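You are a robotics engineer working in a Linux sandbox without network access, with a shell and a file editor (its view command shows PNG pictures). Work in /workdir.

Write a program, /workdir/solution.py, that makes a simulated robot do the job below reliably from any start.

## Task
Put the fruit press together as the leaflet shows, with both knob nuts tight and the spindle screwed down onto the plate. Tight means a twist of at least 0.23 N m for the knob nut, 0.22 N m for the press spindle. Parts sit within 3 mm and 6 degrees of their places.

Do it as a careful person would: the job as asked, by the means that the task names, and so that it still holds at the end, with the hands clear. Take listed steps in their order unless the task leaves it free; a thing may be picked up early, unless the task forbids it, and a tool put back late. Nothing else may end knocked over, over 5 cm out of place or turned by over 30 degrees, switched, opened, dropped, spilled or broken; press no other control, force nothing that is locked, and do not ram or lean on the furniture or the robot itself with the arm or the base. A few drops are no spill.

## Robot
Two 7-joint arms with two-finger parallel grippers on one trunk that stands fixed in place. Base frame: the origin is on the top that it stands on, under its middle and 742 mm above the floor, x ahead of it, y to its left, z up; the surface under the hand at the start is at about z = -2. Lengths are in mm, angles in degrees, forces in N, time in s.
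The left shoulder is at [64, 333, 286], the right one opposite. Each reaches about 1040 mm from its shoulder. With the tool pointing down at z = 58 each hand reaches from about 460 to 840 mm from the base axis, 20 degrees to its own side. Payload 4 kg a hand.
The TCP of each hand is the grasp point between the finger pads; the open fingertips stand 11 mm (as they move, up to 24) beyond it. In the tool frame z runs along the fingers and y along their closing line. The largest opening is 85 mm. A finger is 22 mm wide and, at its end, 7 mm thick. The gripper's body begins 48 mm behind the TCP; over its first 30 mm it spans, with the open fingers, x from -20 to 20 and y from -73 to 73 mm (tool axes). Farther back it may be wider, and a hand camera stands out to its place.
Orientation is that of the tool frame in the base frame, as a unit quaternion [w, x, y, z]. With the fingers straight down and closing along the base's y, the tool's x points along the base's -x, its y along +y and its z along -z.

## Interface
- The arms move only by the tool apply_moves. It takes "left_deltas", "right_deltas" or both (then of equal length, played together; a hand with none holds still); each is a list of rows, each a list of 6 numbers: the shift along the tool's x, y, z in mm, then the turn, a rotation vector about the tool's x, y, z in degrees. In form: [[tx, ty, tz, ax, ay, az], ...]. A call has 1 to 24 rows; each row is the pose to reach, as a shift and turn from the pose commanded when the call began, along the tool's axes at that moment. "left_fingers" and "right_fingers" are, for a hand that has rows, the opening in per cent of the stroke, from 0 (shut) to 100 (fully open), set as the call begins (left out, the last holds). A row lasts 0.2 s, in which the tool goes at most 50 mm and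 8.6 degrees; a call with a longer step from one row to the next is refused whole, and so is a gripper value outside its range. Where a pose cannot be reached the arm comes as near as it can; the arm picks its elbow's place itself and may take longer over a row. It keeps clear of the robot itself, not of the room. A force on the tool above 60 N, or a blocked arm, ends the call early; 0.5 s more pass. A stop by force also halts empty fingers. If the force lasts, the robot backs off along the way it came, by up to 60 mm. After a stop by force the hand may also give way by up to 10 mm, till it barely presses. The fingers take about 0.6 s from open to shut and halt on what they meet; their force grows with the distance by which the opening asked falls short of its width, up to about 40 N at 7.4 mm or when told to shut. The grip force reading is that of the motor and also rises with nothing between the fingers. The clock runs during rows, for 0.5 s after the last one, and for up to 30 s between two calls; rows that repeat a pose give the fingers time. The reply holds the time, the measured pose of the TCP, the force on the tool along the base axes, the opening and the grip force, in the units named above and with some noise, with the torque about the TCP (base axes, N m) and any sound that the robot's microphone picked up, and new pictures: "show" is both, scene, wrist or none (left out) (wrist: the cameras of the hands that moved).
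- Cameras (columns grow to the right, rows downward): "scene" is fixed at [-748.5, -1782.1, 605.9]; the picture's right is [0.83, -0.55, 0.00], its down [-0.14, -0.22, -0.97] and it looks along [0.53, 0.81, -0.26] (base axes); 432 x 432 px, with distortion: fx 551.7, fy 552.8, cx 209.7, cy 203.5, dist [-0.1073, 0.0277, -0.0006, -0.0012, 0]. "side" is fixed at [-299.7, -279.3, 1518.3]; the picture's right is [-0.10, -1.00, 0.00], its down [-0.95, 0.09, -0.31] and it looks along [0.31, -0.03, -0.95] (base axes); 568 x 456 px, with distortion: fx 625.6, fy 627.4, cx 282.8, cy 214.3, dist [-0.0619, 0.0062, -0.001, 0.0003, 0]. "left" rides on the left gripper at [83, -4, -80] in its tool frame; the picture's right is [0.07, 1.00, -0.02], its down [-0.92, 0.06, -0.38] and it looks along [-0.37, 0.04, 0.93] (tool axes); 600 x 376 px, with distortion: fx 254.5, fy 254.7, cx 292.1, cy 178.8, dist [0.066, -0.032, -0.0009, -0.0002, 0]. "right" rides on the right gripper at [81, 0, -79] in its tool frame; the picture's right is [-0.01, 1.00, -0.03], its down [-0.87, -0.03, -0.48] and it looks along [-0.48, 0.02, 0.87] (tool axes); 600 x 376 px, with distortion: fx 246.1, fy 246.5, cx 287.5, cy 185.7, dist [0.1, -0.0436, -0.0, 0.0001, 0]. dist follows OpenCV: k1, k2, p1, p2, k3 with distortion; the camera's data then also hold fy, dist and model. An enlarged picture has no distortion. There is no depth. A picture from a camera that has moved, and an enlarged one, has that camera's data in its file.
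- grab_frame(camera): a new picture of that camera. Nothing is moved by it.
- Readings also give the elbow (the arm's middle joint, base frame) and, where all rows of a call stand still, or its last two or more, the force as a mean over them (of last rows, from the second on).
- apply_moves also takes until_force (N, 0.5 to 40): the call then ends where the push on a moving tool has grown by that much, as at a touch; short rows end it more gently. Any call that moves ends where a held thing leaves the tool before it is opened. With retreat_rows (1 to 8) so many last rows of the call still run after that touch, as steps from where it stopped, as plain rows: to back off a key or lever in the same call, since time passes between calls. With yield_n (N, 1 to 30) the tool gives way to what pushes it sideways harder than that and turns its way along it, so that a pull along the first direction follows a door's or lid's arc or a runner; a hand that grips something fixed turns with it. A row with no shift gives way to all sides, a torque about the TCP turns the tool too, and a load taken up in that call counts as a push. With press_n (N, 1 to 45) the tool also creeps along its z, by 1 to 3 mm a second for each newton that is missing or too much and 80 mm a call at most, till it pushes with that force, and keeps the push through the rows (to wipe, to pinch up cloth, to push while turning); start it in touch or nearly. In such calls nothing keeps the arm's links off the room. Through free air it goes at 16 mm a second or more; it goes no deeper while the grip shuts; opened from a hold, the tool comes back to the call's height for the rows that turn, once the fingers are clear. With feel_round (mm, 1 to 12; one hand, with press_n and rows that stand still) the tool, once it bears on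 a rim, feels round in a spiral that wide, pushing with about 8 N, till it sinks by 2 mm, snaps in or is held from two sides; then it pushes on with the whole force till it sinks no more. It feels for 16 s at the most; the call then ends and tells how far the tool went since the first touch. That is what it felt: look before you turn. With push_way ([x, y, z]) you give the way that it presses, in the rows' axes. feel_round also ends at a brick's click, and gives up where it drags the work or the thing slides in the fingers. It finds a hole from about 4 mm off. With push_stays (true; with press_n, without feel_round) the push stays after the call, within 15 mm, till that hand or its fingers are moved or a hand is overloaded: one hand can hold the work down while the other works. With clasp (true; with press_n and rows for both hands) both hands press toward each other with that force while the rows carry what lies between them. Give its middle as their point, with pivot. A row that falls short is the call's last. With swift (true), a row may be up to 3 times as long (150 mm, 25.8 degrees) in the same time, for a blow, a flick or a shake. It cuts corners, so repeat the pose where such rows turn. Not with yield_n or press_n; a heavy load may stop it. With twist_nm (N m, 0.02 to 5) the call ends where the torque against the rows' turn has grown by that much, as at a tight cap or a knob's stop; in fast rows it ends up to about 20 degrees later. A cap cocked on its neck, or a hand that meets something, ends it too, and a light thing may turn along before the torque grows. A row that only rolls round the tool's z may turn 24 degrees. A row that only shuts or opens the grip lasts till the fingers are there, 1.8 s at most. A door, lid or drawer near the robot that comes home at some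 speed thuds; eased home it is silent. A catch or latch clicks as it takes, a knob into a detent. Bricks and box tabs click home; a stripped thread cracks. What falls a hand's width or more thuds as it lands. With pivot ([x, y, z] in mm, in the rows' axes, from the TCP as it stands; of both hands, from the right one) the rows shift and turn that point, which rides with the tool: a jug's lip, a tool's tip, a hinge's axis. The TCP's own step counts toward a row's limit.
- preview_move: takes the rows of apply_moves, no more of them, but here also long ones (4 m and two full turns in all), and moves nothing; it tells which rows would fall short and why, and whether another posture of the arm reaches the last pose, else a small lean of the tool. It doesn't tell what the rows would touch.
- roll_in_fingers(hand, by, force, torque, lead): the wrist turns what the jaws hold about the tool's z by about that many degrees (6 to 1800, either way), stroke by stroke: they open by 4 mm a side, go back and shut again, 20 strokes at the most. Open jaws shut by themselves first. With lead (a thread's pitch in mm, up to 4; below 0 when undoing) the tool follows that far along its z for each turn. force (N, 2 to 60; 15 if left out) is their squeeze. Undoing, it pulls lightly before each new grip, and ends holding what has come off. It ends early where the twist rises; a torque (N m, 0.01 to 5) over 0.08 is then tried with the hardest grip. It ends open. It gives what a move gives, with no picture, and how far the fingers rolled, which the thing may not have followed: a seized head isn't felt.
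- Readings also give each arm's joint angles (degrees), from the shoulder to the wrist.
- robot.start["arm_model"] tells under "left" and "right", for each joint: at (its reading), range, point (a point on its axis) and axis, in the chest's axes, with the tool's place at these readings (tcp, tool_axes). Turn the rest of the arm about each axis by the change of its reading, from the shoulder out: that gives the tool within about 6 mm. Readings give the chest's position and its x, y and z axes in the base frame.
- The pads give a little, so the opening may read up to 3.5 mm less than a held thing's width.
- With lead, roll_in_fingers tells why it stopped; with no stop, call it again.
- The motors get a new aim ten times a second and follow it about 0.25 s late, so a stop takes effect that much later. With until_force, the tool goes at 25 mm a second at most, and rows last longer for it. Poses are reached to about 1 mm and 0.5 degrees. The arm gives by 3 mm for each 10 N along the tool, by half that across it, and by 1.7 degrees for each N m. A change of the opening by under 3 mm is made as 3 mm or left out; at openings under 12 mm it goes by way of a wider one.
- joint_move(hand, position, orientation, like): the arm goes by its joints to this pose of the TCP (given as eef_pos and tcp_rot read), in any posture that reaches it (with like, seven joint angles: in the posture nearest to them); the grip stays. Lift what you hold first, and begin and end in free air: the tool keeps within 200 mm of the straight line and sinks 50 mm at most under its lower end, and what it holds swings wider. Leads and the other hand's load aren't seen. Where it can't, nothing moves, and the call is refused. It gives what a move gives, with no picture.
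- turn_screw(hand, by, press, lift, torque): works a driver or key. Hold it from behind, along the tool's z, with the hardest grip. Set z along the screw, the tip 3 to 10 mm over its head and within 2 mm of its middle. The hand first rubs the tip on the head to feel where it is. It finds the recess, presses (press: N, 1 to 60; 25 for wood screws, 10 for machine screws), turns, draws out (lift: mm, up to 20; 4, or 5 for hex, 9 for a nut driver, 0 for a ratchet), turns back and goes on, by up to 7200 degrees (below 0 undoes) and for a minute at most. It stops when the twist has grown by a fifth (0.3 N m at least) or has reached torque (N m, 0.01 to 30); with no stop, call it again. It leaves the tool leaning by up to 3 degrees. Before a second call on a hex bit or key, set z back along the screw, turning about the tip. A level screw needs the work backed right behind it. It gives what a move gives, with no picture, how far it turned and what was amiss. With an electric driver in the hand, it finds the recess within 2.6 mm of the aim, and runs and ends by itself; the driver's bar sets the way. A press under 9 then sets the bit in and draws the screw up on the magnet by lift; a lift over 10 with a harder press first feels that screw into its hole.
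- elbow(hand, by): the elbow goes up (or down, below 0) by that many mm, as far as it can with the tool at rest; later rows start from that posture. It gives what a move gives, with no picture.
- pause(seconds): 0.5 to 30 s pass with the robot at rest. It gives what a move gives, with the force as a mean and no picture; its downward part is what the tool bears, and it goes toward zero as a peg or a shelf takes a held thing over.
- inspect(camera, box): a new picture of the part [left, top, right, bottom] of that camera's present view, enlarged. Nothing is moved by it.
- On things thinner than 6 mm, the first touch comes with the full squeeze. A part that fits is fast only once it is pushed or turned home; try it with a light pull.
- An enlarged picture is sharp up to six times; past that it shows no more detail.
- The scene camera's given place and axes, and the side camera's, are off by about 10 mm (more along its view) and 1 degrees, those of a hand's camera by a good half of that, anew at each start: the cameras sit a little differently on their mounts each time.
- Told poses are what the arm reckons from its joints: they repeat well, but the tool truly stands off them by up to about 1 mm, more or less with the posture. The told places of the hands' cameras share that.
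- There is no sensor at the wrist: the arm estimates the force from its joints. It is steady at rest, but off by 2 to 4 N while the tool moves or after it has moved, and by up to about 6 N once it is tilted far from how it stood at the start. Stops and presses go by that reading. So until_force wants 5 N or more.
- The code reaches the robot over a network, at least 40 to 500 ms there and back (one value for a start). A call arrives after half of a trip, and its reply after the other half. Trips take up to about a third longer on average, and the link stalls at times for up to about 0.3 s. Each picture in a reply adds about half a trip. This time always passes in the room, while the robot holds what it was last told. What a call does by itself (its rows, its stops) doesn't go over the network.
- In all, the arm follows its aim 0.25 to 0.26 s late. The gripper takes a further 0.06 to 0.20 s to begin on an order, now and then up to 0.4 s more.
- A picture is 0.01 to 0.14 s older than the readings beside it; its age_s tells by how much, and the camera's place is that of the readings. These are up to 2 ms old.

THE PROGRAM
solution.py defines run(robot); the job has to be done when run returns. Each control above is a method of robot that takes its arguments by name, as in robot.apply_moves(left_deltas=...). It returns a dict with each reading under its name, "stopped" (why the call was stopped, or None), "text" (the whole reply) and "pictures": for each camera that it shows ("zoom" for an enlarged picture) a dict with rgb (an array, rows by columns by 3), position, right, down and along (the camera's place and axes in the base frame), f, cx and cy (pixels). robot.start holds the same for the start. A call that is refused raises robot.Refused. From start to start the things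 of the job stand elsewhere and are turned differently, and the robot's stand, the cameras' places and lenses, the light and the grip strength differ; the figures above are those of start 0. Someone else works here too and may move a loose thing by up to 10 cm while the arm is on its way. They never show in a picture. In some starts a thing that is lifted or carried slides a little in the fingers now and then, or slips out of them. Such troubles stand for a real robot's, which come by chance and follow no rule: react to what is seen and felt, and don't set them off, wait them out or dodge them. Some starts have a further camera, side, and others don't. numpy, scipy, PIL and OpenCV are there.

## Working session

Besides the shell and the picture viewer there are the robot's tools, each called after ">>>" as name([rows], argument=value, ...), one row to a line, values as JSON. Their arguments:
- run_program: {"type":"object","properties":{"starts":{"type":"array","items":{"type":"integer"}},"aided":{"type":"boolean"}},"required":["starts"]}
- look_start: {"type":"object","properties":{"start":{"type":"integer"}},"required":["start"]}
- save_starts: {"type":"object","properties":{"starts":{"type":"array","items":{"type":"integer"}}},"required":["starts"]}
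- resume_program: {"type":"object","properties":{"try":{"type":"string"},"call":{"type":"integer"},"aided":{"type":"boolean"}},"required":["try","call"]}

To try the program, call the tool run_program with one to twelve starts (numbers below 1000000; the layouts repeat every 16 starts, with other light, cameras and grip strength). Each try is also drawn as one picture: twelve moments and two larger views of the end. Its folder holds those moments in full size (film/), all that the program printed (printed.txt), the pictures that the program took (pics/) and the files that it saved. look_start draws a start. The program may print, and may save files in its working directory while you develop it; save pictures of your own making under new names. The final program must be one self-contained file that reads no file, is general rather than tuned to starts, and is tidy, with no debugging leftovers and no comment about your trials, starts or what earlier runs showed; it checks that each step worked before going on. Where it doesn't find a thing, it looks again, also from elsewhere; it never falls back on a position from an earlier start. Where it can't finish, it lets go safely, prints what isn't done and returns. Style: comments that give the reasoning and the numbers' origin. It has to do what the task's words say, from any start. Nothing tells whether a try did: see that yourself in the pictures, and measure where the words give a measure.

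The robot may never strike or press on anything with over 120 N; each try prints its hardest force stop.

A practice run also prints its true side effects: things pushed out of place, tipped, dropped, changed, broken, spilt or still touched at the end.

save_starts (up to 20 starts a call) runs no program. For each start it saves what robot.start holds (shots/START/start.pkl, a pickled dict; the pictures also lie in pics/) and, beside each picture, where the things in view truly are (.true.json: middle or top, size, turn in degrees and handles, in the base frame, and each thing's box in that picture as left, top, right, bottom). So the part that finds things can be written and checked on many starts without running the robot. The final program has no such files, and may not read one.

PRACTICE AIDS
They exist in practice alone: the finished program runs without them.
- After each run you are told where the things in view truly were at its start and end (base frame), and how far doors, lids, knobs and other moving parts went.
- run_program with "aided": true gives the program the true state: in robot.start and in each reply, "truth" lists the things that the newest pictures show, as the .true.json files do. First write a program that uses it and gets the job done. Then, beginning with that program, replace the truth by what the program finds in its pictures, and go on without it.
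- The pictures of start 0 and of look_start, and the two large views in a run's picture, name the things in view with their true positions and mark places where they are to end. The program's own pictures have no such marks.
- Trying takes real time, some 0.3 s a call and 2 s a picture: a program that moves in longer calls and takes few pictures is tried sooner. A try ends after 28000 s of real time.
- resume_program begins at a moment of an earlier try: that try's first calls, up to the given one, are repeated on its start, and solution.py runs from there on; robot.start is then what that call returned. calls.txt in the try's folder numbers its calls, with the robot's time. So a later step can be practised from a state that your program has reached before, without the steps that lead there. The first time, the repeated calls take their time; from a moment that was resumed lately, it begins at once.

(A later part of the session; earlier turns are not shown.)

```bash
cd /workdir && sed -n 270,392p src/90_job.py
```

```text
            # A stop comes 0.25 s late, so the last stretch is turned slowly. Rolling makes the
            # elbow drift, and only rolling back at the same rate undoes that.
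            step = 22.5 if thing.pose.p[2] - pitch * angle / 360 > seat + 1.5 else 5
            if stroke == 0 or abs(arm.angles[2]) > 135:
                self.travel(arm, (thing.pose @ grip.pose).raised(38), grip.opening)
            else:
                arm.roll(30 - (thing.pose.yaw - arm.aim.yaw + 30) % 360, step)
            pose, seen = self.measure(arm, thing, (0, 0, 1.5, 0, 0, 3 * bool(thing.symmetry)), 4)
            if seen > self.SEEN:
                thing.pose = pose
            arm.go(thing.pose @ grip.pose, 6)
            idle = idle or [arm.torque[2]]
            arm.shut(thing, grip)
            start, tight = arm.pose.yaw, False
            if arm.roll(angle, step, pitch, twist_nm=0.4):
                tight = self.bites(arm, thing, np.median(idle))
            else:
                idle.append(arm.torque[2])  # what a free-running thread reads
            turned = (start - arm.pose.yaw + 30) % 360 - 30
            thing.pose = thing.pose.spun(-turned).raised(-pitch * turned / 360)
            if tight:
                self.release(arm, grip.opening)
                if thing.pose.p[2] > seat + 3:
                    raise Trouble(f"the {thing.name} is fast {thing.pose.p[2] - seat:.0f} mm above its seat")
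                return
            arm.set_fingers(grip.opening)
            if thing.DUCK:
                arm.go(arm.aim.raised(thing.DUCK), 16)
        raise Trouble(f"the {thing.name} doesn't come tight")

    def bites(self, arm, thing, idle):
        """Turns on in small steps; True once the mean of the latest twists is above TIGHT
        by twice its standard error."""
        twists = []
        for _ in range(25):
            arm.follow([arm.aim @ upright((0, 0, 0), thing.CREEP)] * 2)
            twists.append(arm.torque[2] - idle)
            for count in range(3, len(twists) + 1):
                twist = np.mean(twists[-count:])
                if twist > self.TIGHT + 2 * thing.SCATTER / np.sqrt(count):
                    print(f"The {thing.name} is tight at {twist:.2f} N m.")
                    return True
        return False

    def back_off(self):
        """Puts back what a hand still holds, and brings the hands up into free air."""
        for arm in self.arms:
            if not arm.load and not arm.parked:
                arm.set_fingers(max(arm.opening + 8, 20))
            higher = arm.aim.raised(30 if arm.load else self.HOVER)
            if arm.aim.p[2] < 350 and arm.strain(higher) < np.inf:
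                arm.go(higher, 6)
            if arm.load:
                self.put(arm, Place([arm], arm.load.stood, arm.load.rise - 10))

    def let_go(self):
        """Lowers what could not be put anywhere until it rests, so that it doesn't fall."""
        for arm in self.arms:
            if arm.load:
                arm.follow(arm.way(arm.aim.raised(self.table - arm.load.pose.p[2]), 5), until_force=self.TOUCH)
                self.release(arm, arm.grip.opening)


# ------------------------------------------------------------------------------ the job

class Job(Fitter):
    """The leaflet's steps. Each may be called again after it has run into trouble."""

    # The slot at the tab comes first. Those next to the posts follow while there is still
    # room for the fingers beside them.
    SLOTS = (0, 90, 270, 180, 45, 315, 135, 225)
    SHOULDERS = Ring.TOP + Stave.SHOULDER - Stave.TENON  # their height above the ring's foot

    def steps(self):
        return [("finding the parts", self.lay_out), ("the stave ring", self.set_ring),
                *[(f"stave {number + 1}", partial(self.set_stave, number)) for number in range(8)],
                ("the hoop", self.set_hoop), ("the plate", self.set_plate), ("the beam", self.set_beam),
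                *[(f"knob nut {number + 1}", partial(self.set_nut, number)) for number in range(2)],
                ("the spindle", self.set_spindle)]

    def lay_out(self):
        self.survey()
        self.find_leaflet()
        self.gauge_posts()
        self.ring, self.beam, self.plate, self.hoop, rack, block = map(self.find, (Ring, Beam, Plate, Hoop, Rack, Block))
        self.staves = [Stave(rack.at(*seat), self.scale) for seat in Rack.SEATS]
        self.things += self.staves
        self.nuts = [self.find(Nut), self.find(Nut)]
        self.spindle = self.find(Spindle, lambda points: block.distance(points) < -32 * self.scale, 6)
        self.map_table()

    def gauge_posts(self):
        """The two studs fix the press's place, the table's height and the kit's scale far better
        than the views from afar do."""
        arm, poses = self.lookouts(self.press.pose.p, 400)
        for pose in poses:
            self.travel(arm, pose, STROKE)
            if self.confirm(arm, self.press, 8):
                break
        else:
            raise Trouble("the press base isn't where it seemed to be")
        self.studs = [Stud(self.press.at(0, y, Press.STUD), self.scale) for y in Press.POSTS]
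        for stud in self.studs:
            if not self.pinpoint(stud, lambda yaw: Pose(stud.pose.p + 35 * UP, hand_axes(yaw))):
                raise Trouble("a post's stud isn't seen")
        first, second = (stud.pose.p for stud in self.studs)
        scale = apart(first, second) / np.ptp(Press.POSTS)
        if abs(scale - self.scale) > 0.02 or abs(first[2] - second[2]) > 1.2:
            raise Trouble("the studs, as they are seen, wouldn't suit the beam")
        self.scale = self.press.scale = scale
        self.press.pose = upright((first + second) / 2 - Press.STUD * scale * UP, bearing(second - first) - 90)
        self.table = self.press.pose.p[2]

    def on_axis(self, z, gate, **more):
        """A place on the press's axis. Only the main arm has measured where that is."""
        return Place(self.arms[:1], self.press.at(z=z), gate * self.scale, **more)

    def slot(self, angle):
        pose = self.ring.at(*Ring.SLOTS * heading(angle)[:2], Ring.TOP - Stave.TENON, angle)
        return Place(self.arms, pose, Stave.TENON * self.scale, self.ring)

    def set_ring(self):
        place = self.on_axis(Press.FLOOR, Press.RIM - Press.FLOOR, roomy=True)
```

```bash
cd /workdir && cat src/60_things.py
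```

```text
# ------------------------------------------------------------------------------ the things
# All sizes were measured on the kit with the hand cameras. The whole kit is larger or smaller
# by one common factor, `scale`. A thing's frame lies in the middle of its foot.

Grip = namedtuple("Grip", "pose width opening cost")


def box(x, y, length, width, bottom, top):
    return x, y, length / 2, width / 2, 0, bottom, top


def drum(x, y, radius, bottom, top):
    return x, y, 0, 0, radius, bottom, top


class Thing:
    """Something on the table. `blocks` enclose it; `pattern` is its outline from far above."""

    name, blocks, pattern = "", (), None
    symmetry = 1  # how many turns about its axis look alike; 0 for a round thing
    sag = 0.3  # by how many degrees it may droop across the pads
    swivel = 1.5  # by how many degrees it may swing between them
    rise = 25  # by how much it must be lifted to come free of its place
    play = 2.0  # by how much it may miss its counterpart and still slide in
    slack = 4.0  # by how much it may then seem too high
    retreat = 0  # by how much the open fingers must be drawn back before they can be lifted off it
    tumbles = False  # whether it would roll away or overturn after a high fall
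    rests = {}  # each turn about its y axis with which it can lie, and one from which it sinks onto its next face
    handles = ()  # where it is then taken: a point between the pads, their closing line, and the width

    def __init__(self, pose, scale=1.0):
        self.pose, self.scale = pose, scale
        self.stood = pose  # where it was last picked up
        self.lost = False  # it has left the fingers unasked, or wasn't where it should have been
        self.fallen = None  # its stand-in while it doesn't stand upright

    def outline(self, eye):
        """What an eye at this point of the thing's own frame sees of it."""
        return self.pattern

    def body(self, eye):
        """The same from any side, which takes all of its silhouette."""
        edges = np.vstack([self.silhouette(eye, ANY), self.outline(eye)])
        return edges[~screened(edges, eye, self.in_blocks)[0]]

    def silhouette(self, eye, cue):
        """The edges of its blocks that have its body on one side only."""
        parts = []
        for x, y, a, b, radius, *heights in self.blocks:
            ends = [np.array([x, y, z]) for z in heights]
            if radius:
                parts += [rod(*ends, radius, eye, cue, 2), *[arc(end, radius, cue, count=50) for end in ends]]
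            else:
                parts.append(solid([end + [(a, b, 0), (-a, b, 0), (-a, -b, 0), (a, -b, 0)] for end in ends], eye, 2))
        points, along = np.split(np.vstack(parts)[:, :6], 2, axis=1)
        aside = 1.5 * unit(np.cross(eye - points, along))
        left, right = (np.any(screened(points + way * aside, eye, self.in_blocks), axis=0) for way in (1, -1))
        return edge(points, np.where(left[:, None], along, -along), cue)[left != right]

    def in_blocks(self, points):
        """Whether points of its own frame lie a quarter of a millimetre or more within its blocks."""
        return self.distance(self.pose(self.scale * points), solid_below=False) < -0.25

    def rolled(self, roll):
        """Where its frame goes when it is turned by that much about its middle and touches the table."""
        turned = Pose(R=turn(y=roll)) @ Pose(-self.height / 2 * UP)
        return turned.raised(-turned(self.rims())[:, 2].min())

    @lru_cache(maxsize=None)
    def lying(self, roll):
        return Fallen(self, roll)

    def found(self, pose, roll):
        self.pose, self.lost, self.fallen = pose, False, self.lying(roll) if roll else None
        if roll:
            self.fallen.pose = pose

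    def at(self, x=0.0, y=0.0, z=0.0, yaw=0.0):
        return self.pose @ upright(self.scale * np.array([x, y, z]), yaw)

    @property
    def height(self):
        return self.scale * max(block[6] for block in self.blocks)

    @property
    def radius(self):
        return self.scale * max(np.hypot(abs(x) + a, abs(y) + b) + r for x, y, a, b, r, _, _ in self.blocks)

    def distance(self, points, solid_below=True):
        """From points to its surface. To a hand that comes from above, all under it is solid."""
        blocks = np.array(self.blocks, float)
        p = self.pose.inverse()(points)[..., None, :] / self.scale
        off = np.abs(p[..., :2] - blocks[:, :2]) - blocks[:, 2:4]
        side = np.linalg.norm(np.maximum(off, 0), axis=-1) + np.minimum(off.max(-1), 0) - blocks[:, 4]
        under = -np.inf if solid_below else blocks[:, 5] - p[..., 2]
        return self.scale * np.maximum(np.maximum(side, under), p[..., 2] - blocks[:, 6]).min(-1)

    def rims(self):
        """Points round the upper and lower edges of its blocks, in its own frame."""
        around = np.array([heading(a)[:2] for a in np.arange(0, 360, 22.5)])
        square = around / np.abs(around).max(1, keepdims=True)
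        return self.scale * np.array([(*p, z) for x, y, a, b, r, bottom, top in self.blocks
                                      for p in (x, y) + square * (a, b) + around * r for z in (bottom, top)])

    def pinch(self, tip, yaw, tilt, width, spare, cost=0.0):
        """A grip on `width` with the middle of the fingertips at `tip`, from `spare` mm wider."""
        axes, width = hand_axes(yaw, tilt), width * self.scale
        return Grip(Pose(self.scale * np.array(tip) - fingertip(width) * axes[:, 2], axes),
                    width, width + spare, cost + abs(tilt) / 12)


def slanted(depth, yaw, tilt):
    """The way from a point between the pads to the fingertips `depth` beyond it."""
    return depth * hand_axes(yaw, tilt)[:, 2]


class Fallen(Thing):
    """Stands in for a thing that lies turned by `roll`; unlike the thing's frame, this one is upright."""

    retreat = 25

    def __init__(self, thing, roll):
        super().__init__(thing.pose, thing.scale)
        self.thing, self.roll, self.symmetry = thing, roll, 1 if roll % 180 else thing.symmetry
        self.name, self.play, self.slack = thing.name, thing.play, thing.slack
        self.lie = Pose(thing.rolled(roll).p / thing.scale, turn(y=roll))
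        rims = self.lie(thing.rims() / thing.scale).reshape(len(thing.blocks), -1, 3)
        self.blocks = [box(*(low + high)[:2] / 2, *(high - low)[:2], low[2], high[2])
                       for low, high in zip(rims.min(1), rims.max(1))]
        self.pattern = moved(thing.silhouette(self.lie.inverse()(2000 * UP), thing.pattern[0, 6:]), self.lie)
        self.pattern[:, 2] = 6 * np.round(self.pattern[:, 2] / 6)  # each height takes a plane of the chart

    def outline(self, eye):
        return moved(self.thing.body(self.lie.inverse()(eye)), self.lie)

    def grips(self):
        """With the hand leaning far, and the fingertips' lowest corner at least 3 mm off the table."""
        grips = []
        for (point, closing, width), side, tilt in product(self.thing.handles, (90, -90), range(-60, 61, 10)):
            (x, y, z), closing = self.lie(point), self.lie.R @ closing
            if abs(closing[2]) < 0.1:
                yaw = bearing(closing) + side
                grips.append(self.pinch(slanted(11, yaw, tilt) + (x, y, max(z, 13.7 + abs(tilt) / 8)), yaw, tilt, width, 16))
        return [grip for grip in grips if (self.distance((self.pose @ grip.pose)(PALM[:, :3])) > PALM[:, 3] + 8).all()]


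class Press(Thing):
    """The base with its pan and posts; x points from the spout to the notch in the rim."""

    name = "press base"
    BOARD, FLOOR, RIM, SHOULDER, STUD = 20.7, 26, 45.1, 168, 202  # heights
    POSTS = (-103, 103)
    blocks = [box(7, 0, 193, 250, 0, BOARD), drum(0, 0, 80, 0, FLOOR), box(-95, 0, 34, 24, 0, 40),
              *[drum(0, y, r, 0, top) for y in POSTS for r, top in ((14, 29), (8, 168), (4, 202))]]
    board = np.vstack([rectangle((7, 0, BOARD), 193, 249.7, WARM, step=6),
                       *[arc((7.4 + x, y, 21.2), 5.5, -WARM, count=8) for x in (-81, 81) for y in (-108.7, 108.7)]])
    pattern = np.vstack([board, arc(RIM * UP, 79.8, -WARM, count=80), rectangle((-92, 0, 29), 25, 16, -WARM),
                         *[arc((0, y, z), r, RED, count=12) for y in POSTS for z, r in ((29, 14), (166, 8))]])

    def outline(self, eye):
        parts = [self.board, arc(self.RIM * UP, 79.75, ANY, 90, 140), arc(self.RIM * UP, 79.75, ANY, -90, 140)]
        for y in self.POSTS:
            parts += [rod((0, y, 40), (0, y, 161), 7.9, eye, RED, 5), rod((0, y, 174), (0, y, 198), 3.9, eye, ANY)]
        return np.vstack(parts)


class Stud(Thing):
    """The threaded end of a post; its frame lies in the middle of its top face."""

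    name, symmetry = "post's stud", 0
    blocks = [drum(0, 0, 4, -20, 0)]

    def outline(self, eye):
        """The thread's ridges could pass for the top face's rim; the post's red shoulder can't."""
        return np.vstack([arc(0 * UP, 3.0, ANY, count=24), rod(-9 * UP, -2 * UP, 4.0, eye, ANY, 1),
                          *[arc(-34.8 * UP, 7.9, RED, bearing(eye) + side, 56, 14) for side in (-118, 118)]])


class Ring(Thing):
    """The stave ring; x points to its blue tab."""

    name = "stave ring"
    TOP, SLOTS = 23, 52
    blocks = [drum(0, 0, 74, 0, TOP), box(85, 0, 22, 22, 15, TOP)]
    hole = np.vstack([arc(TOP * UP, 41, DARK, 0, 140, 20), arc(TOP * UP, 41, DARK, 180, 140, 20),
                      line((8, -35, TOP), (8, 35, TOP), BRIGHT), line((-8, 35, TOP), (-8, -35, TOP), BRIGHT)])
    face = np.vstack([hole, arc(TOP * UP, 74, BRIGHT, 180, 335, 60),
                      *[rectangle(52 * heading(a) + 23 * UP, 9.9, 25.3, DARK, a, 4) for a in range(0, 360, 45)]])
    pattern = np.vstack([face, rectangle((85, 0, TOP), 22, 22, -WARM, step=1.5)])
    filled = False  # the staves hide its slots, and shade its hole

    def outline(self, eye):
        if not self.filled:
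            return self.face
        tab = rectangle((85, 0, self.TOP), 22, 22, ANY, step=1.5)
        return np.vstack([edge(self.hole[:, :3], self.hole[:, 3:6], ANY), arc(self.TOP * UP, 74, BRIGHT, 180, 335, 90),
                          tab[tab[:, 0] > 76]])

    def grips(self):
        """By the bar across its middle. The bar runs from post to post, and so the hand must
        lean or stand off the middle for its camera to pass."""
        return [self.pinch(slanted(9, yaw, tilt) + (0, y, 16), yaw, tilt, 16, 10, abs(y) / 20)
                for yaw in (90, -90) for tilt in range(-20, 26, 5) for y in (0, -6, 6, -12, 12)]


def stave_section(thickness, z):
    """Flat on the inside, and outside an arc round the basket's middle."""
    bow = [(thickness - 4.5 - 2.5 * (y / 17) ** 2, y, z) for y in (-17, -8.5, 0, 8.5, 17)]
    return np.array([(-4.5, -17, z), *bow, (-4.5, 17, z)])


class Stave(Thing):
    """A stave; x points to its curved outer side, and its frame lies under the tenon."""

    name, rise, play, slack = "stave", 30, 0.7, 8
    TENON, SHOULDER, TOP = 18, 85, 118
    blocks = [box(0, 0, 9, 24, 0, TENON), box(3.3, 0, 15.6, 34, TENON, SHOULDER), box(1, 0, 11, 34, SHOULDER, TOP)]
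    PROFILE = np.array([(15.6, TENON), (15.6, SHOULDER), (11, SHOULDER), (11, 108), (6.5, TOP)])  # thickness, height
    pattern = polygon(stave_section(6.5, TOP), WARM)
    rests, handles = {90: 0, -90: 0}, [((2, 0, z), (0, 1, 0), 34) for z in (35, 75)]

    def in_wood(self, points):
        """Like `in_blocks`, but with its bow and its bevel."""
        x, y, z = np.moveaxis(points, -1, 0)
        outside = np.interp(z, self.PROFILE[:, 1], self.PROFILE[:, 0]) - 4.5 - 2.5 * (y / 17) ** 2
        return np.min([x + 4.5, outside - x, 17 - np.abs(y), z - self.TENON, self.TOP - z], axis=0) > 0.25

    def outline(self, eye):
        """Its silhouette, its top face and the seam at the shoulder; the other creases hardly show."""
        tenon = np.array([(-4.5, -12, 0), (4.5, -12, 0), (4.5, 12, 0), (-4.5, 12, 0)])
        tenon = solid([tenon, tenon + self.TENON * UP], eye, 1.2)
        seam = stave_section(11, self.SHOULDER)[[5, 6, 0, 1]]
        edges = np.vstack([solid([stave_section(*level) for level in self.PROFILE], eye, 1.5), tenon[tenon[:, 2] < 16],
                           *[line(a, b, ANY, 1.5) for a, b in zip(seam, seam[1:])]])
        hidden, backed = screened(edges, eye, self.in_wood)
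        level = (edges[:, 2] == self.TOP) | (edges[:, 2] == self.SHOULDER) & (edges[:, 0] < 4)
        return edges[~hidden & (level | ~backed)]

    body = outline

    def grips(self):
        """By the faces of its upper end, or, where no neighbour is in the way, by its edges."""
        return [self.pinch(slanted(12, yaw, tilt) + (1, 0, 103), yaw, tilt, width, 10, cost)
                for yaw, width, cost in ((90, 11, 0), (-90, 11, 0), (0, 34, 0.5), (180, 34, 0.5))
                for tilt in range(-48, 49, 8)]


class Rack(Thing):
    name, symmetry = "stave rack", 2
    SEATS = [(27.7 * side, y, 4, 90 - 90 * side) for side in (-1, 1) for y in (-75, -25, 25, 75)]
    blocks = [box(0, 0, 100, 210, 0, 22)]
    pattern = np.vstack([rectangle(22 * UP, 100, 210, DARK, step=5),
                         *[moved(Stave.pattern, upright(seat[:3], seat[3])) for seat in SEATS]])


class Hoop(Thing):
    name, symmetry, sag = "iron hoop", 0, 3.0
    INNER, OUTER, TOP, BEVEL = 59.0, 62.15, 22.2, 1.5
    blocks = [drum(0, 0, OUTER, 0, TOP)]
    # From afar and aslant, the thin wall looks like a band some 10 mm wide.
    pattern = np.vstack([arc(11 * UP, 66, DARK, count=60), arc(11 * UP, 55.5, BRIGHT, count=60)])

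    def distance(self, points, solid_below=True):
        inside = self.scale * self.INNER - np.linalg.norm(self.pose.inverse()(points)[..., :2], axis=-1)
        return np.maximum(super().distance(points, solid_below), inside)

    def outline(self, eye):
        near, away = bearing(eye), np.hypot(eye[0], eye[1])
        if away < max(self.INNER, eye[2] / 3):  # from overhead, its upper rim is all that the staves leave in sight
            return np.vstack([arc(self.TOP * UP, self.OUTER, DARK - WARM, count=60),
                              arc(self.TOP * UP, self.INNER + self.BEVEL, DARK, count=60)])
        outer, inner = (2 * np.degrees(np.arccos(min(0.99, r / away))) for r in (self.OUTER, self.INNER))
        return np.vstack([arc(z * UP, r, cue, middle, 0.92 * span, int(span / 5)) for z, r, cue, middle, span in (
            (0, self.OUTER, DARK, near, outer), (self.TOP, self.OUTER, DARK, near + 180, 360 - outer),
            (self.TOP - self.BEVEL, self.INNER, BRIGHT, near, inner),
            (self.BEVEL, self.INNER, BRIGHT, near + 180, 360 - inner))])

    def grips(self):
        """By the upper 9 mm of its wall, so that the rest can pass over the staves' bevels."""
        return [self.pinch(60.65 * heading(a) + 13 * UP, a + side, tilt, 3, 16, abs(tilt) / 5)
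                for a in range(0, 360, 20) for side in (90, -90) for tilt in (0, -12, 12)]


class Plate(Thing):
    name, symmetry, tumbles = "pressing plate", 0, True
    TOP = 103
    blocks = [drum(0, 0, 44, 0, 14), drum(0, 0, 13, 14, TOP)]
    pattern = np.vstack([arc(14 * UP, 44, WARM, count=50), arc(TOP * UP, 13, YELLOW, count=30)])
    rests, handles = {109: 30}, [(z * UP, (0, 1, 0), 26) for z in (50, 80)]  # on the rims of disc and cap

    def outline(self, eye):
        cap = arc(102.5 * UP, 13, ANY)
        if np.hypot(eye[0], eye[1]) < 30:  # from overhead, the cap hides the stem
            return np.vstack([cap, arc(13.5 * UP, 43.8, ANY, count=24)])
        return np.vstack([cap, arc(13.5 * UP, 43.8, ANY, count=50), rod(30 * UP, 98 * UP, 13, eye, ANY)])

    def grips(self):
        return [self.pinch(slanted(11, yaw, tilt) + 91 * UP, yaw, tilt, 26, 14)
                for yaw in range(0, 360, 20) for tilt in range(-30, 31, 10)]


class Beam(Thing):
    name, symmetry, play, tumbles = "cross beam", 2, 1.2, True
    TOP, BUSH = 24, 32
    blocks = [box(0, 0, 36, 244, 0, TOP), drum(0, 0, 14, TOP, BUSH)]
    pattern = np.vstack([rectangle(TOP * UP, 36, 244, RED, step=5), arc(BUSH * UP, 14, YELLOW, count=20)])
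    rests, handles = {90: 42}, [((-17, y, 12), UP, 24) for y in (-35, 35)]  # it balances at 54 degrees

    def outline(self, eye):
        return np.vstack([rectangle(self.TOP * UP, 35.6, 243.6, ANY, step=4), arc(self.BUSH * UP, 14.1, ANY),
                          arc(self.BUSH * UP, 9.6, ANY, count=24),
                          *[arc((0, y, self.TOP), 4.65, ANY, count=16) for y in Press.POSTS]])

    def grips(self):
        return [self.pinch(slanted(8, yaw, tilt) + (0, y, 14), yaw, tilt, 36, 14, abs(y) / 20)
                for yaw in (90, -90) for tilt in range(-30, 31, 10) for y in (0, -30, 30, -55, 55)]


class Nut(Thing):
    """A lobed black knob; its brass core is flush with its top and stands out below as a boss."""

    name, symmetry, play, tumbles = "knob nut", 0, 1.2, True
    BOSS, TOP = 5, 18
    LEAD_IN, PITCH = 3.2, 1.3  # how far it drops onto its stud unturned, and then with each turn
    CREEP = 2.0  # a turn in degrees that adds some 0.3 N m once it is seated
    SCATTER = 0.2  # N m; of the twist's readings once it is seated
    DUCK = 0  # by how much the open fingers must rise to turn back round it
    blocks = [drum(0, 0, 9, 0, TOP), drum(0, 0, 16.2, BOSS, 17.2)]  # the lobes' mean radius, up to their bevel
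    pattern = np.vstack([arc(14 * UP, 16.5, DARK, count=30), arc(TOP * UP, 9, WARM, count=30)])
    rests, handles = {180: 90, 90: 35}, [(11 * UP, (0, 1, 0), 33), (9 * UP, UP, TOP)]

    def outline(self, eye):
        """The brass alone gives its place best."""
        return np.vstack([arc(self.TOP * UP, 9.05, BRIGHT + WARM / 2), arc(self.TOP * UP, 4.26, ANY, count=18)])

    def body(self, eye):
        knob = self.silhouette(eye, DARK)
        edges = np.vstack([knob[np.hypot(*knob.T[:2]) > 10], self.outline(eye), arc(0 * UP, 9, ANY),
                           arc(0 * UP, 5, ANY, count=18), rod(0 * UP, self.BOSS * UP, 9, eye, ANY, 1)])
        return edges[~screened(edges, eye, self.in_blocks)[0]]

    def grips(self):
        """A lowered camera sees the brass ring almost edge on, so that is a last resort."""
        return [self.pinch(slanted(6, yaw, tilt) + (10 + abs(tilt) / 7) * UP, yaw, tilt, 33, 14, min(tilt, 0) ** 2 / 250)
                for yaw in range(0, 360, 20) for tilt in range(-40, 51, 10)]


class Spindle(Thing):
    """The press spindle; x runs along its handle."""

    name, symmetry, rise, play = "press spindle", 2, 48, 1.2
    sag = swivel = 0  # it hangs plumb, which is truer than what its short hub can show
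    HANDLE, TOP = 84, 96
    LEAD_IN, PITCH, CREEP, SCATTER, DUCK = 5, 7.4, 0.7, 0.06, 30
    blocks = [drum(0, 0, 7, 0, 72), drum(0, 0, 12, 72, TOP), box(0, 0, 110, 16, 76, 92)]
    pattern = np.vstack([rectangle((34, 0, 86), 42, 16, YELLOW), rectangle((-34, 0, 86), 42, 16, YELLOW),
                         arc(TOP * UP, 12, -WARM, count=30)])

    def outline(self, eye):
        """Hub and handle only; the handle hides the shaft from a hand that holds it."""
        parts = [arc(self.TOP * UP, 11.25, ANY)]
        for side in (-1, 1):
            parts += [rod((24 * side, 0, self.HANDLE), (50 * side, 0, self.HANDLE), 8, eye, ANY, 2),
                      moved(arc(0 * UP, 7, ANY, 180 * (side * eye[0] < 0), 120, 10),
                            Pose((54.5 * side, 0, self.HANDLE), turn(y=90)))]
        return np.vstack(parts)

    def grips(self):
        """By the hub, with the handle passing between the pads."""
        return [self.pinch(slanted(11, yaw, tilt) + self.HANDLE * UP, yaw, tilt, 24, 14)
                for yaw in (0, 180) for tilt in range(-32, 33, 8)]


class Block(Thing):
    """The block in which the spindle stands, its tip 6 above the table."""

    name, symmetry = "spindle's block", 4
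    blocks = [box(0, 0, 80, 80, 0, 42)]
    pattern = np.vstack([rectangle(42 * UP, 80, 80, WARM, step=5), arc(102 * UP, 12, -WARM, count=30)])


class Leaflet(Thing):
    """The leaflet's stand, a tent whose front rises from x = -100 to the ridge at x = 0."""

    name = "leaflet"
    # It is 436 wide and 276 high, but its printed frame may pass for its edge.
    blocks = [box(0, 0, 215 * (1 - z / 290), 478, 0, z + 30) for z in range(0, 280, 30)]
    # The white sheet hardly shows on a white table, but the square picture "from above" on it does.
    pattern = np.vstack([
        *[line((x, a, 2.76 * (x + 100)), (x, b, 2.76 * (x + 100)), cue, step)
          for x, a, b, cue, step in ((-100, 215, -215, BRIGHT, 6), (-93, -93, -175, DARK, 3), (-65, -175, -93, DARK, 3))],
        *[line((x + way, y, 2.76 * (x + 100)), (x - way, y, 2.76 * (x + 100)), cue, 2)
          for xs, sides, cue in (((-88, -72, -40), (218, -218), BRIGHT), ((-88, -72), (-93, -175), DARK))
          for x in xs for y, way in zip(sides, (12, -12))]])


class Pole(Thing):
    """The robot's camera pole with its foot and bracket; it leans backward."""

    blocks = [drum(0, 0, 60, 0, 20), drum(0, 0, 48, 0, 80), box(-20, 0, 170, 60, 0, 135), box(-120, 0, 260, 50, 0, 1500)]


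class Column(Thing):
    """An arm's foot up to its shoulder, with the 15 mm that the robot itself keeps clear of it."""

    blocks = [box(0, 0, 106, 106, 0, 10), drum(0, 0, 62, 0, 340)]


class ParkedArm(Thing):
    blocks = [drum(0, 0, 65, 0, 1500)]
```

```bash
cd /workdir && cat src/70_arm.py src/40_search.py; cat dev/tail.py
```

```text
# ------------------------------------------------------------------------------ the arms

class Arm:
    """One arm, always used with its elbow up, in the plane of shoulder and wrist."""

    UPPER, FORE, HAND = 420.8, 314.3, 309.5  # between the joints' points in arm_model

    def __init__(self, robot, name):
        self.robot, self.name, self.side = robot, name, 1 if name == "left" else -1
        self.foot = np.array(robot.start["arm_model"][name]["point"][0]) * (1, 1, 0)
        self.shoulder = self.foot + 286 * UP
        self.home, self.mount, self.parked = self.station(0), Pose(), False
        self.load = self.grip = self.hold = None  # what it carries, how, and where in the tool's frame
        self.read(robot.start)
        self.aim = self.pose  # rows count from the pose last commanded
        self.first = View(robot.start["pictures"][name], self.mount, self.pose)

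    def read(self, reply):
        w, x, y, z = reply[self.name + "_tcp_rot"]
        self.pose = Pose(reply[self.name + "_eef_pos"], Rotation.from_quat([x, y, z, w]).as_matrix())
        self.opening = reply[self.name + "_opening"]
        self.angles = np.array(reply[self.name + "_joint angles"])
        self.force, self.torque = np.array(reply[self.name + "_ft_force"]), np.array(reply[self.name + "_torque"])
        if self.load:
            self.load.pose = self.pose @ self.hold

    def imagine(self, pose, opening, load=None, hold=None):
        """Gives a copy of the arm a state from which to plan."""
        self.aim, self.angles, self.opening, self.load, self.hold = pose, self.joints(pose), opening, load, hold

    def note(self, reply, aim):
        """Takes in the reply to a move toward `aim`. Returns why it stopped early, or None."""
        self.read(reply)
        self.aim = aim if aim and not reply["stopped"] else self.pose
        if self.load and ("left the tool" in reply["text"] or self.opening < self.grip.width - 7):
            load, self.load = self.load, None
            load.lost = True
            raise Trouble(f"the {load.name} slipped out of the fingers")
        return reply["stopped"]

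    # Kinematics. The right arm is the left one's mirror image.

    def joints(self, pose):
        """The joint angles for a pose, or None where the arm is too short."""
        wrist = pose.p - self.HAND * pose.R[:, 2] - self.shoulder
        bend = (wrist @ wrist - self.UPPER ** 2 - self.FORE ** 2) / (2 * self.UPPER * self.FORE)
        if abs(bend) > 1:
            return None
        bend = np.arccos(bend)
        lift = np.arctan2(np.hypot(wrist[0], wrist[1]), wrist[2]) - np.arctan2(
            self.FORE * np.sin(bend), self.UPPER + self.FORE * np.cos(bend))
        rest = (turn(z=bearing(wrist)) @ turn(y=np.degrees(lift + bend))).T @ pose.R
        angles = np.degrees([-np.arctan2(wrist[1], wrist[0]), lift, 0, bend, np.arctan2(rest[1, 2], rest[0, 2]),
                             np.arccos(np.clip(rest[2, 2], -1, 1)), np.arctan2(-rest[2, 1], rest[2, 0])])
        angles[::2] *= self.side
        return angles

    def links(self, angles):
        """The elbow, the wrist and the tool's pose at these joint angles."""
        swing, twist, roll, spin = angles[::2] * self.side
        upper = turn(z=-swing) @ turn(y=angles[1])
        fore = upper @ turn(z=twist) @ turn(y=angles[3])
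        tool = fore @ turn(z=roll) @ turn(y=angles[5]) @ turn(z=spin + 180)
        elbow = self.shoulder + self.UPPER * upper[:, 2]
        wrist = elbow + self.FORE * fore[:, 2]
        return elbow, wrist, Pose(wrist + self.HAND * tool[:, 2], tool)

    def reaches(self, pose):
        """Whether elbow and wrist are within their ranges at a pose."""
        q = self.joints(pose)
        return q is not None and 3 < q[3] < 145 and q[5] < 117 and abs(q[6]) < 172

    def strain(self, pose):
        """Grows toward the joints' ends and toward a straight elbow or wrist; infinite there."""
        q = self.joints(pose)
        if q is None:
            return np.inf
        room = np.array([150 - abs(q[0]), q[3] - 14, 144 - q[3], 115 - abs(q[4]), q[5] - 8, 115 - q[5], 168 - abs(q[6])])
        return np.inf if room.min() <= 0 else (12 / (room + 3)).sum()

    def spheres(self, pose, opening):
        """Hand, forearm and load at a pose, as centres and radii."""
        elbow, wrist, _ = self.links(self.joints(pose))
        hand, forearm = np.vstack([finger_spheres(round(opening)), PALM]), np.array(beads(wrist, elbow, 50))
        if self.load:
            hand = np.vstack([hand, np.pad(self.hold(self.load.rims()), ((0, 0), (0, 1)))])
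        return np.vstack([pose(hand[:, :3]), forearm[:, :3]]), np.r_[hand[:, 3], forearm[:, 3]]

    # Moves

    def rows(self, poses):
        """Poses as rows from the aim; their turns run on smoothly past half a turn."""
        rows, last = [], np.zeros(3)
        for pose in poses:
            step = self.aim.inverse() @ pose
            vector = turn_vector(step.R)
            last = min((vector + whole * unit(vector) for whole in (0, -360, 360)), key=lambda v: np.linalg.norm(v - last))
            rows.append(np.r_[step.p, last].tolist())
        return rows

    def way(self, goal, step=45.0, start=None):
        """A straight way in steps that keep under the rows' limits."""
        start = start or self.aim
        change = start.inverse() @ goal
        vector = turn_vector(change.R)
        rolls = np.abs(np.r_[change.p, vector[:2]]).max() < 1e-6
        count = 1 + int(max(np.linalg.norm(change.p) / step, np.linalg.norm(vector) / (23 if rolls else 8)))
        return [start @ Pose(change.p * share, turn(*vector * share)) for share in np.arange(1, count + 1) / count]

    def follow(self, poses, opening=None, **options):
        """Plays poses as rows. Returns why the robot stopped early, or None."""
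        if opening is not None:
            options[self.name + "_fingers"] = float(np.clip(100 * opening / STROKE, 0, 100))
        for first in range(0, len(poses), 24):
            part = poses[first:first + 24]
            reply = self.robot.apply_moves(**{self.name + "_deltas": self.rows(part)}, **options)
            if self.note(reply, None if "press_n" in options else part[-1]):
                return reply["stopped"]
        return None

    def roll(self, angle, step, pitch=0.0, **options):
        """Turns about the tool's own axis, following a thread of that pitch."""
        angles = np.linspace(0, angle, 1 + int(np.ceil(abs(angle) / step)))[1:]
        return self.follow([self.aim @ upright(pitch * a / 360 * UP, a) for a in angles], **options)

    def go(self, goal, step=45.0, **options):
        """A straight move through free air."""
        stopped = self.follow(self.way(goal, step) + [goal], **options)
        if not stopped and np.linalg.norm(self.pose.p - goal.p) > 2.5:
            self.aim = self.pose  # a stop or a press has left the robot's aim off its pose
            stopped = self.follow(self.way(goal, step) + [goal], **options)
        if stopped or np.linalg.norm(self.pose.p - goal.p) > 4:
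            self.aim = self.pose
            raise Trouble(f"the {self.name} hand did not arrive ({stopped or 'out of reach'})")

    def trim(self, goal, within=0.4):
        """Takes out what friction in the joints has left of the way to a goal. Tiny moves
        stick, but coming down again from a little higher repeats the same error."""
        point = self.hold.p if self.load else np.zeros(3)
        for _ in range(5):
            miss, skew = goal(point) - self.pose(point), turn_vector(goal.R @ self.pose.R.T)[2]
            if np.linalg.norm(miss[:2]) < within and abs(skew) < within:
                break
            aim = self.aim.shifted(0.7 * miss).spun(0.7 * skew)
            self.follow([aim.raised(z) for z in (5, 8, 5.3, 2.7, 0, 0)])

    def set_fingers(self, opening):
        self.follow([self.aim] * 4, opening)

    def shut(self, thing, grip):
        """The pads give, so the opening may read up to 3.5 mm under the width."""
        self.set_fingers(0)
        if not -4.5 < self.opening - grip.width < 2.5:
            raise Trouble(f"the fingers shut to {self.opening} mm, which doesn't suit the {thing.name}")

    def swing(self, goal):
        """Moves joint by joint, which unlike rows doesn't let the elbow drift aside. Arcs of at most
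        80 degrees at the foot and 50 at the elbow keep within the allowed 200 mm of the straight line;
        one that would dip by nearly the allowed 50 mm is split too."""
        start, end = self.angles, self.joints(goal)
        heights = [self.links(q)[2].p[2] for q in np.linspace(start, end, 9)]
        dip = min(heights[0], heights[-1]) - min(heights)
        count = 2 + int(max(*np.abs(end - start)[[0, 3]] / (80, 50), dip / 35))
        stages = [(self.links(q)[2], q) for q in np.linspace(start, end, count)[1:-1]]
        for pose, angles in stages + [(goal, end)]:
            x, y, z, w = Rotation.from_matrix(pose.R).as_quat()
            stopped = self.note(self.robot.joint_move(hand=self.name, position=pose.p.tolist(),
                                                      orientation=[w, x, y, z], like=angles.tolist()), pose)
            if stopped:
                raise Trouble(f"the {self.name} arm was stopped ({stopped})")

    def station(self, azimuth, spin=0.0, reach=312.0, z=400.0, tilt=0.0):
        """A lookout high over the table. At 312 mm the upper arm stands upright."""
        return Pose(self.foot + reach * heading(azimuth) + z * UP, hand_axes(azimuth + spin, tilt))

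    def facing(self, point, distance, yaw, slant=0.0):
        """The pose from which the camera looks down on a point, 15 degrees off the tool's
        axis: that is near the picture's middle, yet clear of the fingers."""
        axes = hand_axes(yaw, 15 + slant)
        return Pose(point - axes @ (self.eye + distance * turn(y=-15)[:, 2]), axes)

    def park(self):
        """Stands up like a candle, which leaves the whole table to the other arm."""
        if not self.parked:
            self.swing(self.links(np.array([0, 0, 0, 20.0, 0, 30, 0]))[2])
            self.parked = True

    def unpark(self):
        if self.parked:
            self.swing(self.home)
            self.parked = False

    # Pictures

    @property
    def eye(self):
        """The camera's place in the tool's frame."""
        return self.first.tool.inverse()(self.first.eye.p)

    def calibrate(self, views):
        """Finds how the camera truly sits on the hand, and corrects the views. Far landmarks fix
        its place only to a few millimetres. So that is taken from the fingertips, and the
        landmarks then tell how it is turned about those."""
        misses, tips = landmark_misses(views), Pose(self.first.told.inverse()(self.first.tool.p))

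        def adopt(mount, count):
            x = np.zeros(count)
            for softness in (10, 3, 1):  # one pixel is about 4 mrad
                x = least_squares(lambda x: np.r_[misses(mount(x)), x / 10], x, loss="cauchy", f_scale=softness, xtol=1e-4).x
            self.mount = mount(x)
            for view in views + [self.first]:
                view.eye = view.told @ self.mount
        adopt(lambda x: Pose(x[:3], turn(*x[3:])), 6)
        placed = self.mount.shifted(-self.first.told.R.T @ self.first.tool.R @ fingertip_offset(views))
        adopt(lambda x: tips @ Pose(R=turn(*x)) @ tips.inverse() @ placed, 3)

    def look(self):
        return View(self.robot.grab_frame(camera=self.name)["pictures"][self.name], self.mount, self.pose)

    def zoom(self, points, margin):
        """An enlarged picture of points and `margin` mm around them."""
        around = np.vstack([points + margin * heading(a) for a in range(0, 360, 45)])
        pixels = self.first.project((self.first.tool @ self.pose.inverse())(around))
        low = np.clip(pixels.min(0), 0, self.first.size - 50)
        high = np.clip(pixels.max(0), low + 50, self.first.size)
        reply = self.robot.inspect(camera=self.name, box=np.r_[low, high].tolist())
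        return View(reply["pictures"]["zoom"], self.mount, self.pose)


def look_from(stations):
    """Moves arms together, each to its pose in `stations`, and returns a view from each."""
    ways = {arm: arm.way(pose) for arm, pose in stations.items()}
    count = max(map(len, ways.values())) + 2  # the picture may be older than the readings
    rows = {arm.name + "_deltas": arm.rows(way + way[-1:] * (count - len(way))) for arm, way in ways.items()}
    reply = next(iter(stations)).robot.apply_moves(show="wrist", **rows)
    for arm, pose in stations.items():
        arm.note(reply, pose)
    return {arm: View(reply["pictures"][arm.name], arm.mount, arm.pose) for arm in stations}


# ------------------------------------------------------------------------------ searching

class Chart:
    """Several views laid onto level planes. Edges that lie in a plane add up there, while
    those above or below it fall on a different cell in each view and fade."""

    CELL = 2.0  # mm; about one pixel of a camera half a metre up

    def __init__(self, views, low, high):
        self.low = np.array(low[:2], float)
        self.size = tuple(fft.next_fast_len(int(n)) for n in (np.array(high[:2]) - self.low) / self.CELL)
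        self.sheets, self.layer = [], lru_cache(maxsize=8)(self.layer)
        for view in views:
            lens = np.array([[view.f[0], 0, view.centre[0]], [0, view.f[1], view.centre[1]], [0, 0, 1]])
            columns, rows = np.meshgrid(*map(np.arange, view.size))
            rays = unit(np.dstack([columns, rows, np.ones_like(rows)]) @ np.linalg.inv(lens).T)
            clear = cv2.erode(cv2.undistort(1 - view.fingers(), lens, view.dist), np.ones((7, 7)), borderValue=0)
            # A view counts by its pixels per square millimetre of the plane.
            weight = clear * np.maximum(-rays @ view.eye.R[2], 0) ** 3 * (view.f[0] / view.eye.p[2]) ** 2
            rgb = cv2.undistort(view.rgb, lens, view.dist)
            self.sheets.append((lens @ view.eye.R.T, view.eye.p, rgb, weight.astype(np.float32)))

    def points(self, z):
        columns, rows = np.meshgrid(*map(np.arange, self.size))
        return np.dstack([columns, rows, 0 * rows]) * self.CELL + np.r_[self.low, z]

    def steps(self, z, cue):
        """For each view, its steps in the plane z (complex, at most 1 long) and their weight."""
        for camera, eye, rgb, weight in self.sheets:
            plane = camera @ np.c_[self.CELL * np.eye(3)[:, :2], np.r_[self.low, z] - eye]
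            shade, weight = (cv2.warpPerspective(sheet, plane, self.size, flags=cv2.INTER_LINEAR | cv2.WARP_INVERSE_MAP)
                             for sheet in (rgb @ np.float32(cue), weight))
            step = cv2.Sobel(shade, -1, 1, 0, scale=0.25) + 1j * cv2.Sobel(shade, -1, 0, 1, scale=0.25)
            yield step / (np.abs(step) + 12), weight  # 12 grey levels count half

    def layer(self, z, cue):
        """The spectrum of all views' mean step."""
        total, weights = 0, 0.05
        for step, weight in self.steps(z, cue):
            total, weights = total + step * weight, weights + weight
        return fft.fft2(gaussian_filter(total / weights, 1.0))

    def bare(self, z):
        """The cells of the plane z that at least two views show within a wide area without edges."""
        votes = 0
        for step, weight in self.steps(z, BRIGHT):
            smooth = (np.abs(gaussian_filter(step, 1.5)) < 0.22) & (weight > 0.04)  # 3.5 grey levels; 5 mm a pixel
            smooth = cv2.erode(smooth.astype(np.uint8), np.ones((5, 5)))
            _, areas, sizes, _ = cv2.connectedComponentsWithStats(smooth)
            votes = votes + smooth * (sizes[areas, cv2.CC_STAT_AREA] * self.CELL ** 2 > 160 ** 2)  # wider than any part
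        return votes >= 2

    def seek(self, outline, foot, scale, yaws, count=1, where=None):
        """The `count` best places of an upright outline, as (score, pose), best first.

        `where` tells for an array of points whether it may stand there."""
        outline = outline[outline[:, 6:].any(1)]
        kinds, kind = np.unique(np.c_[outline[:, 2].round(), outline[:, 6:]], axis=0, return_inverse=True)
        layers = [self.layer(foot + scale * z, tuple(cue)) for z, *cue in kinds]
        best, best_yaw = np.full(self.size[::-1], -1.0), np.zeros(self.size[::-1])
        for yaw in yaws:
            turned, spectrum = moved(outline, upright((0, 0, 0), yaw), scale), 0
            for number, layer in enumerate(layers):
                samples = turned[kind.ravel() == number]
                stamp = np.zeros(best.shape, np.complex64)
                column, row = np.round(samples[:, :2] / self.CELL).astype(int).T
                np.add.at(stamp, (row, column), 1j * (samples[:, 3] + 1j * samples[:, 4]))
                spectrum = spectrum + layer * fft.fft2(stamp).conj()
            score = fft.ifft2(spectrum).real / len(outline)
            best_yaw[score > best] = yaw
            best = np.maximum(best, score)
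        found, points = [], self.points(foot)
        if where:
            best[~where(points)] = -1
        for _ in range(count):
            _, score, _, cell = cv2.minMaxLoc(best)
            found.append((score, upright(points[cell[::-1]], best_yaw[cell[::-1]])))
            cv2.circle(best, cell, 15, -1, -1)
        return found


# ---- dev harness
import pickle,time,os,traceback
np.set_printoptions(suppress=True,precision=2,linewidth=200)
_LOG=open('log.txt','w');_N=[0];_CL=[0,0]
def log(*a):print(f'[{_CL[1]} {_CL[0]:.0f}s]',*a,file=_LOG,flush=True)
_print=print
def print(*a,**k):
    if 'file' in k:return _print(*a,**k)
    log('P',*a)
    if VERBOSE or str(a[0]).startswith(('Trouble','Not done','The press','END','left')):_print(*a,**k)
VERBOSE=False
class _Robot:
    def __init__(s,r):s.r=r;s.start=r.start;s.Refused=r.Refused
    def __getstate__(s):return {}
    def __setstate__(s,d):pass
    def __getattr__(s,n):
        if n.startswith('__'):raise AttributeError(n)
        def f(**k):
            try:r=getattr(s.r,n)(**k)
            except s.Refused as e:log('  REFUSED',n,e);raise
            _CL[0]=r.get('clock',_CL[0]);_CL[1]+=1
            if r.get('truth'):_TR[:]=r['truth']
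            h=k.get('hand') or ('left' if 'left_deltas' in k else 'right')
            if n not in('inspect','grab_frame','preview_move'):
                rows=k.get(h+'_deltas');o={a:(round(b,1) if isinstance(b,float) else b) for a,b in k.items() if a not in('left_deltas','right_deltas','hand','position','orientation','like')}
                t=[l for l in r['text'].split('\n') if l and not l.startswith(('left_','right_','chest','clock','left joints','right joints'))]
                log('   ',n[:5],h[0],(len(rows),np.round(rows[-1],1).tolist()) if rows else '',o or '','->',r[h+'_eef_pos'],'F',r[h+'_ft_force'],'Tz',r[h+'_torque'][2],'op',r[h+'_opening'],r[h+'_grip_force'],'q3',r[h+'_joint angles'][2],'q7',r[h+'_joint angles'][6],r['stopped'] or '',t or '')
            return r
        return f
_TR=[];_LAST={}
_settle=settle
def settle(trace,views,*a,**k):
    x,sup=_settle(trace,views,*a,**k);w=weakest(views[0],trace(x,views[0]),sup[0])
    if w<_LAST.get('w',0):return x,sup
    _LAST.update(w=w,x=x,sup=sup[0],o=trace(x,views[0]),v=views[0],all=[(v,trace(x,v),u) for v,u in zip(views,sup)]);return x,sup
_MID={'stave':(3.2,0,59),'stave ring':(11,0,11.5),'iron hoop':(0,0,11.1),'pressing plate':(0,0,51.5),'cross beam':(0,0,16),'knob nut':(0,0,9),'press spindle':(0,0,48)}
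def _err(thing,pose):
    T=[t for t in _TR if t['name']==thing.name]
    if not T or thing.name not in _MID:return ''
    m=pose(thing.scale*np.array(_MID[thing.name]));t=min(T,key=lambda t:np.linalg.norm(t['centre']-m));return f"TRUE-fit {(t['centre']-m).round(1).tolist()} tilt {t['tilt']}"
_measure=Bench.measure
def _m(self,arm,thing,spread,reach,frame=None,*a,**k):
    if k.get("views"):return _measure(self,arm,thing,spread,reach,frame,*a,**k)
    _LAST.clear();p0=thing.pose;pose,seen=_measure(self,arm,thing,spread,reach,frame,*a,**k);_N[0]+=1
    for i,(v,o,su) in enumerate(_LAST.get('all',[])):
        _N[0]+=i>0;im=v.rgb[:,:,::-1].copy()
        for p,u in zip(v.project(o[:,:3]),su):
            if abs(p).max()<5000:cv2.circle(im,tuple(np.round(p*16).astype(int).tolist()),16,(0,255,0) if u>0 else (0,0,255),-1,cv2.LINE_AA,4)
        cv2.putText(im,f'{_N[0]} {seen:.2f}',(5,22),0,0.7,(0,255,255),2);cv2.imwrite(f'f{_N[0]:03d}.jpg',im)
        rgb=v.rgb;v.rgb=cv2.imencode('.jpg',rgb[:,:,::-1],[1,97,cv2.IMWRITE_JPEG_SAMPLING_FACTOR,cv2.IMWRITE_JPEG_SAMPLING_FACTOR_444])[1]
        with open('fits.pkl','ab') as f:_dump(dict(n=_N[0],view=v,things=self.things,thing=thing,opening=arm.opening,spread=spread,reach=reach,frame=frame,held=arm.load is thing,pose=pose,seen=seen,truth=list(_TR)),f)
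        v.rgb=rgb
    log('  fit',_N[0],thing.name,'HELD' if arm.load is thing else '',f'{seen:.2f}',len(_LAST.get('o',[])),'x',_LAST.get('x'),'at',pose.p,f'yaw {pose.yaw:.1f} lean {pose.lean:.1f}',f'({len(a[0])} guesses)' if a and len(a[0])>1 else '',_err(thing,pose))
    return pose,seen
Bench.measure=_m
class _P(pickle.Pickler):
    def persistent_id(s,o):
        if isinstance(o,type) and globals().get(o.__name__) is o and o.__module__==Pose.__module__:return o.__name__
        if isinstance(o,_Robot):return '_R'
        if isinstance(o,Chart):return '_NONE'
class _U(pickle.Unpickler):
    def persistent_load(s,n):return globals()[n]
_NONE=None
def _dump(o,f):_P(f).dump(o)
def checkpoint(job,name):
    log('CHECKPOINT',name,_CL[1])
    with open(f'ck_{name}.pkl','wb') as f:_dump(job,f)
def restore(path):
    job=_U(open(path,'rb')).load()
    for a in job.arms:a.read(_R.start);a.home=a.station(0)
    for t in job.things:t.__dict__.setdefault('fallen',None)
    return job
_take=Job.take
def _t(self,thing,plan,*a,**k):
    g=plan.grip.pose;log('TAKE',thing.name,thing.pose.p,plan.arm.name,f'cost {plan.cost:.1f} grip',g.p,f'yaw {g.yaw:.0f} tilt {np.degrees(np.arcsin(g.R[2,0])):.0f}');return _take(self,thing,plan,*a,**k)
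Job.take=_t
_pin=Bench.pinpoint
def _p(self,thing,stance):
    _LAST.clear();r=_pin(self,thing,stance);S=[]
    for v,o,u in _LAST.get('all',[]):
        _N[0]+=1;im=v.rgb[:,:,::-1].copy();S.append(weakest(v,o,u))
        for p,w in zip(v.project(o[:,:3]),u):
            if abs(p).max()<5000:cv2.circle(im,tuple(np.round(p*16).astype(int).tolist()),16,(0,255,0) if w>0 else (0,0,255),-1,cv2.LINE_AA,4)
        cv2.putText(im,f'{_N[0]} {S[-1]:.2f}',(5,22),0,0.7,(0,255,255),2);cv2.imwrite(f'f{_N[0]:03d}.jpg',im)
        rgb=v.rgb;v.rgb=cv2.imencode('.jpg',rgb[:,:,::-1],[1,97,cv2.IMWRITE_JPEG_SAMPLING_FACTOR,cv2.IMWRITE_JPEG_SAMPLING_FACTOR_444])[1]
        with open('fits.pkl','ab') as f:_dump(dict(n=_N[0],view=v,things=self.things,thing=thing,opening=85,pin=True,held=False,pose=thing.pose,seen=S[-1],truth=list(_TR)),f)
        v.rgb=rgb
    log('  pin',_N[0],thing.name,np.array(S),'x',_LAST.get('x'),'at',thing.pose.p);return r
Bench.pinpoint=_p
_work=Job.work
def _w(self,name,step,tries=4):
    _JOB[:]=[self]
    checkpoint(self,name.split(' ',1)[1].replace(' ','') if name.startswith('the') else name.replace(' ',''));log('STEP',name)
    def traced():
        try:step()
        except (Trouble,_R.Refused):raise
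        except Exception:log(traceback.format_exc());_print('CRASH',traceback.format_exc()[-200:]);raise
    return _work(self,name,traced,tries)
Job.work=_w
def finish(job,first,last=99,tries=2):
    steps=job.steps()[first:last]
    while steps and job.work(*steps[0],tries):del steps[0]
    print('left',[n for n,_ in steps])
_JOB=[]
def verdict(job):
    T={}
    for cam in ('scene',job.arms[0].name):
        for t in _R.grab_frame(camera=cam)['truth']:T[t['name'],tuple(t['centre'])]=t
    if not hasattr(job,'studs'):return
    s=job.scale;P=job.press.pose;o=[];W={}
    N={'stave ring':[(11,0,37.5)],'iron hoop':[(0,0,127.1)],'pressing plate':[(0,0,100.5)],'cross beam':[(0,0,184)],'knob nut':[(0,y,201) for y in(-103,103)],'press spindle':[(0,0,200)],'stave':[55.25*heading(a)+90*UP for a in range(0,360,45)]}
    for t in T.values():
        if t['name'] in N:
            d=min((P.inverse()(t['centre'])-s*np.array(n) for n in N[t['name']]),key=np.linalg.norm);W.setdefault(t['name'],[]).append((np.linalg.norm(d),t['tilt']));log('end',t['name'],d,t['tilt'])
    print('END',' '.join(f"{k.split()[-1]}{len(v) if len(N[k])>1 else ''}:{max(a for a,_ in v):.1f}/{max(b for _,b in v)}" for k,v in W.items()))
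_run=run
def run(robot):
    global _R
    _R=_Robot(robot);t=time.time()
    try:(globals().get('main') or _run)(_R)
    except Exception:log(traceback.format_exc());_print(traceback.format_exc()[-250:])
    if _TR and _JOB:verdict(_JOB[0])
    log('real',round(time.time()-t),'cpu',round(time.process_time()),'MB',__import__('resource').getrusage(0).ru_maxrss//1024)
```

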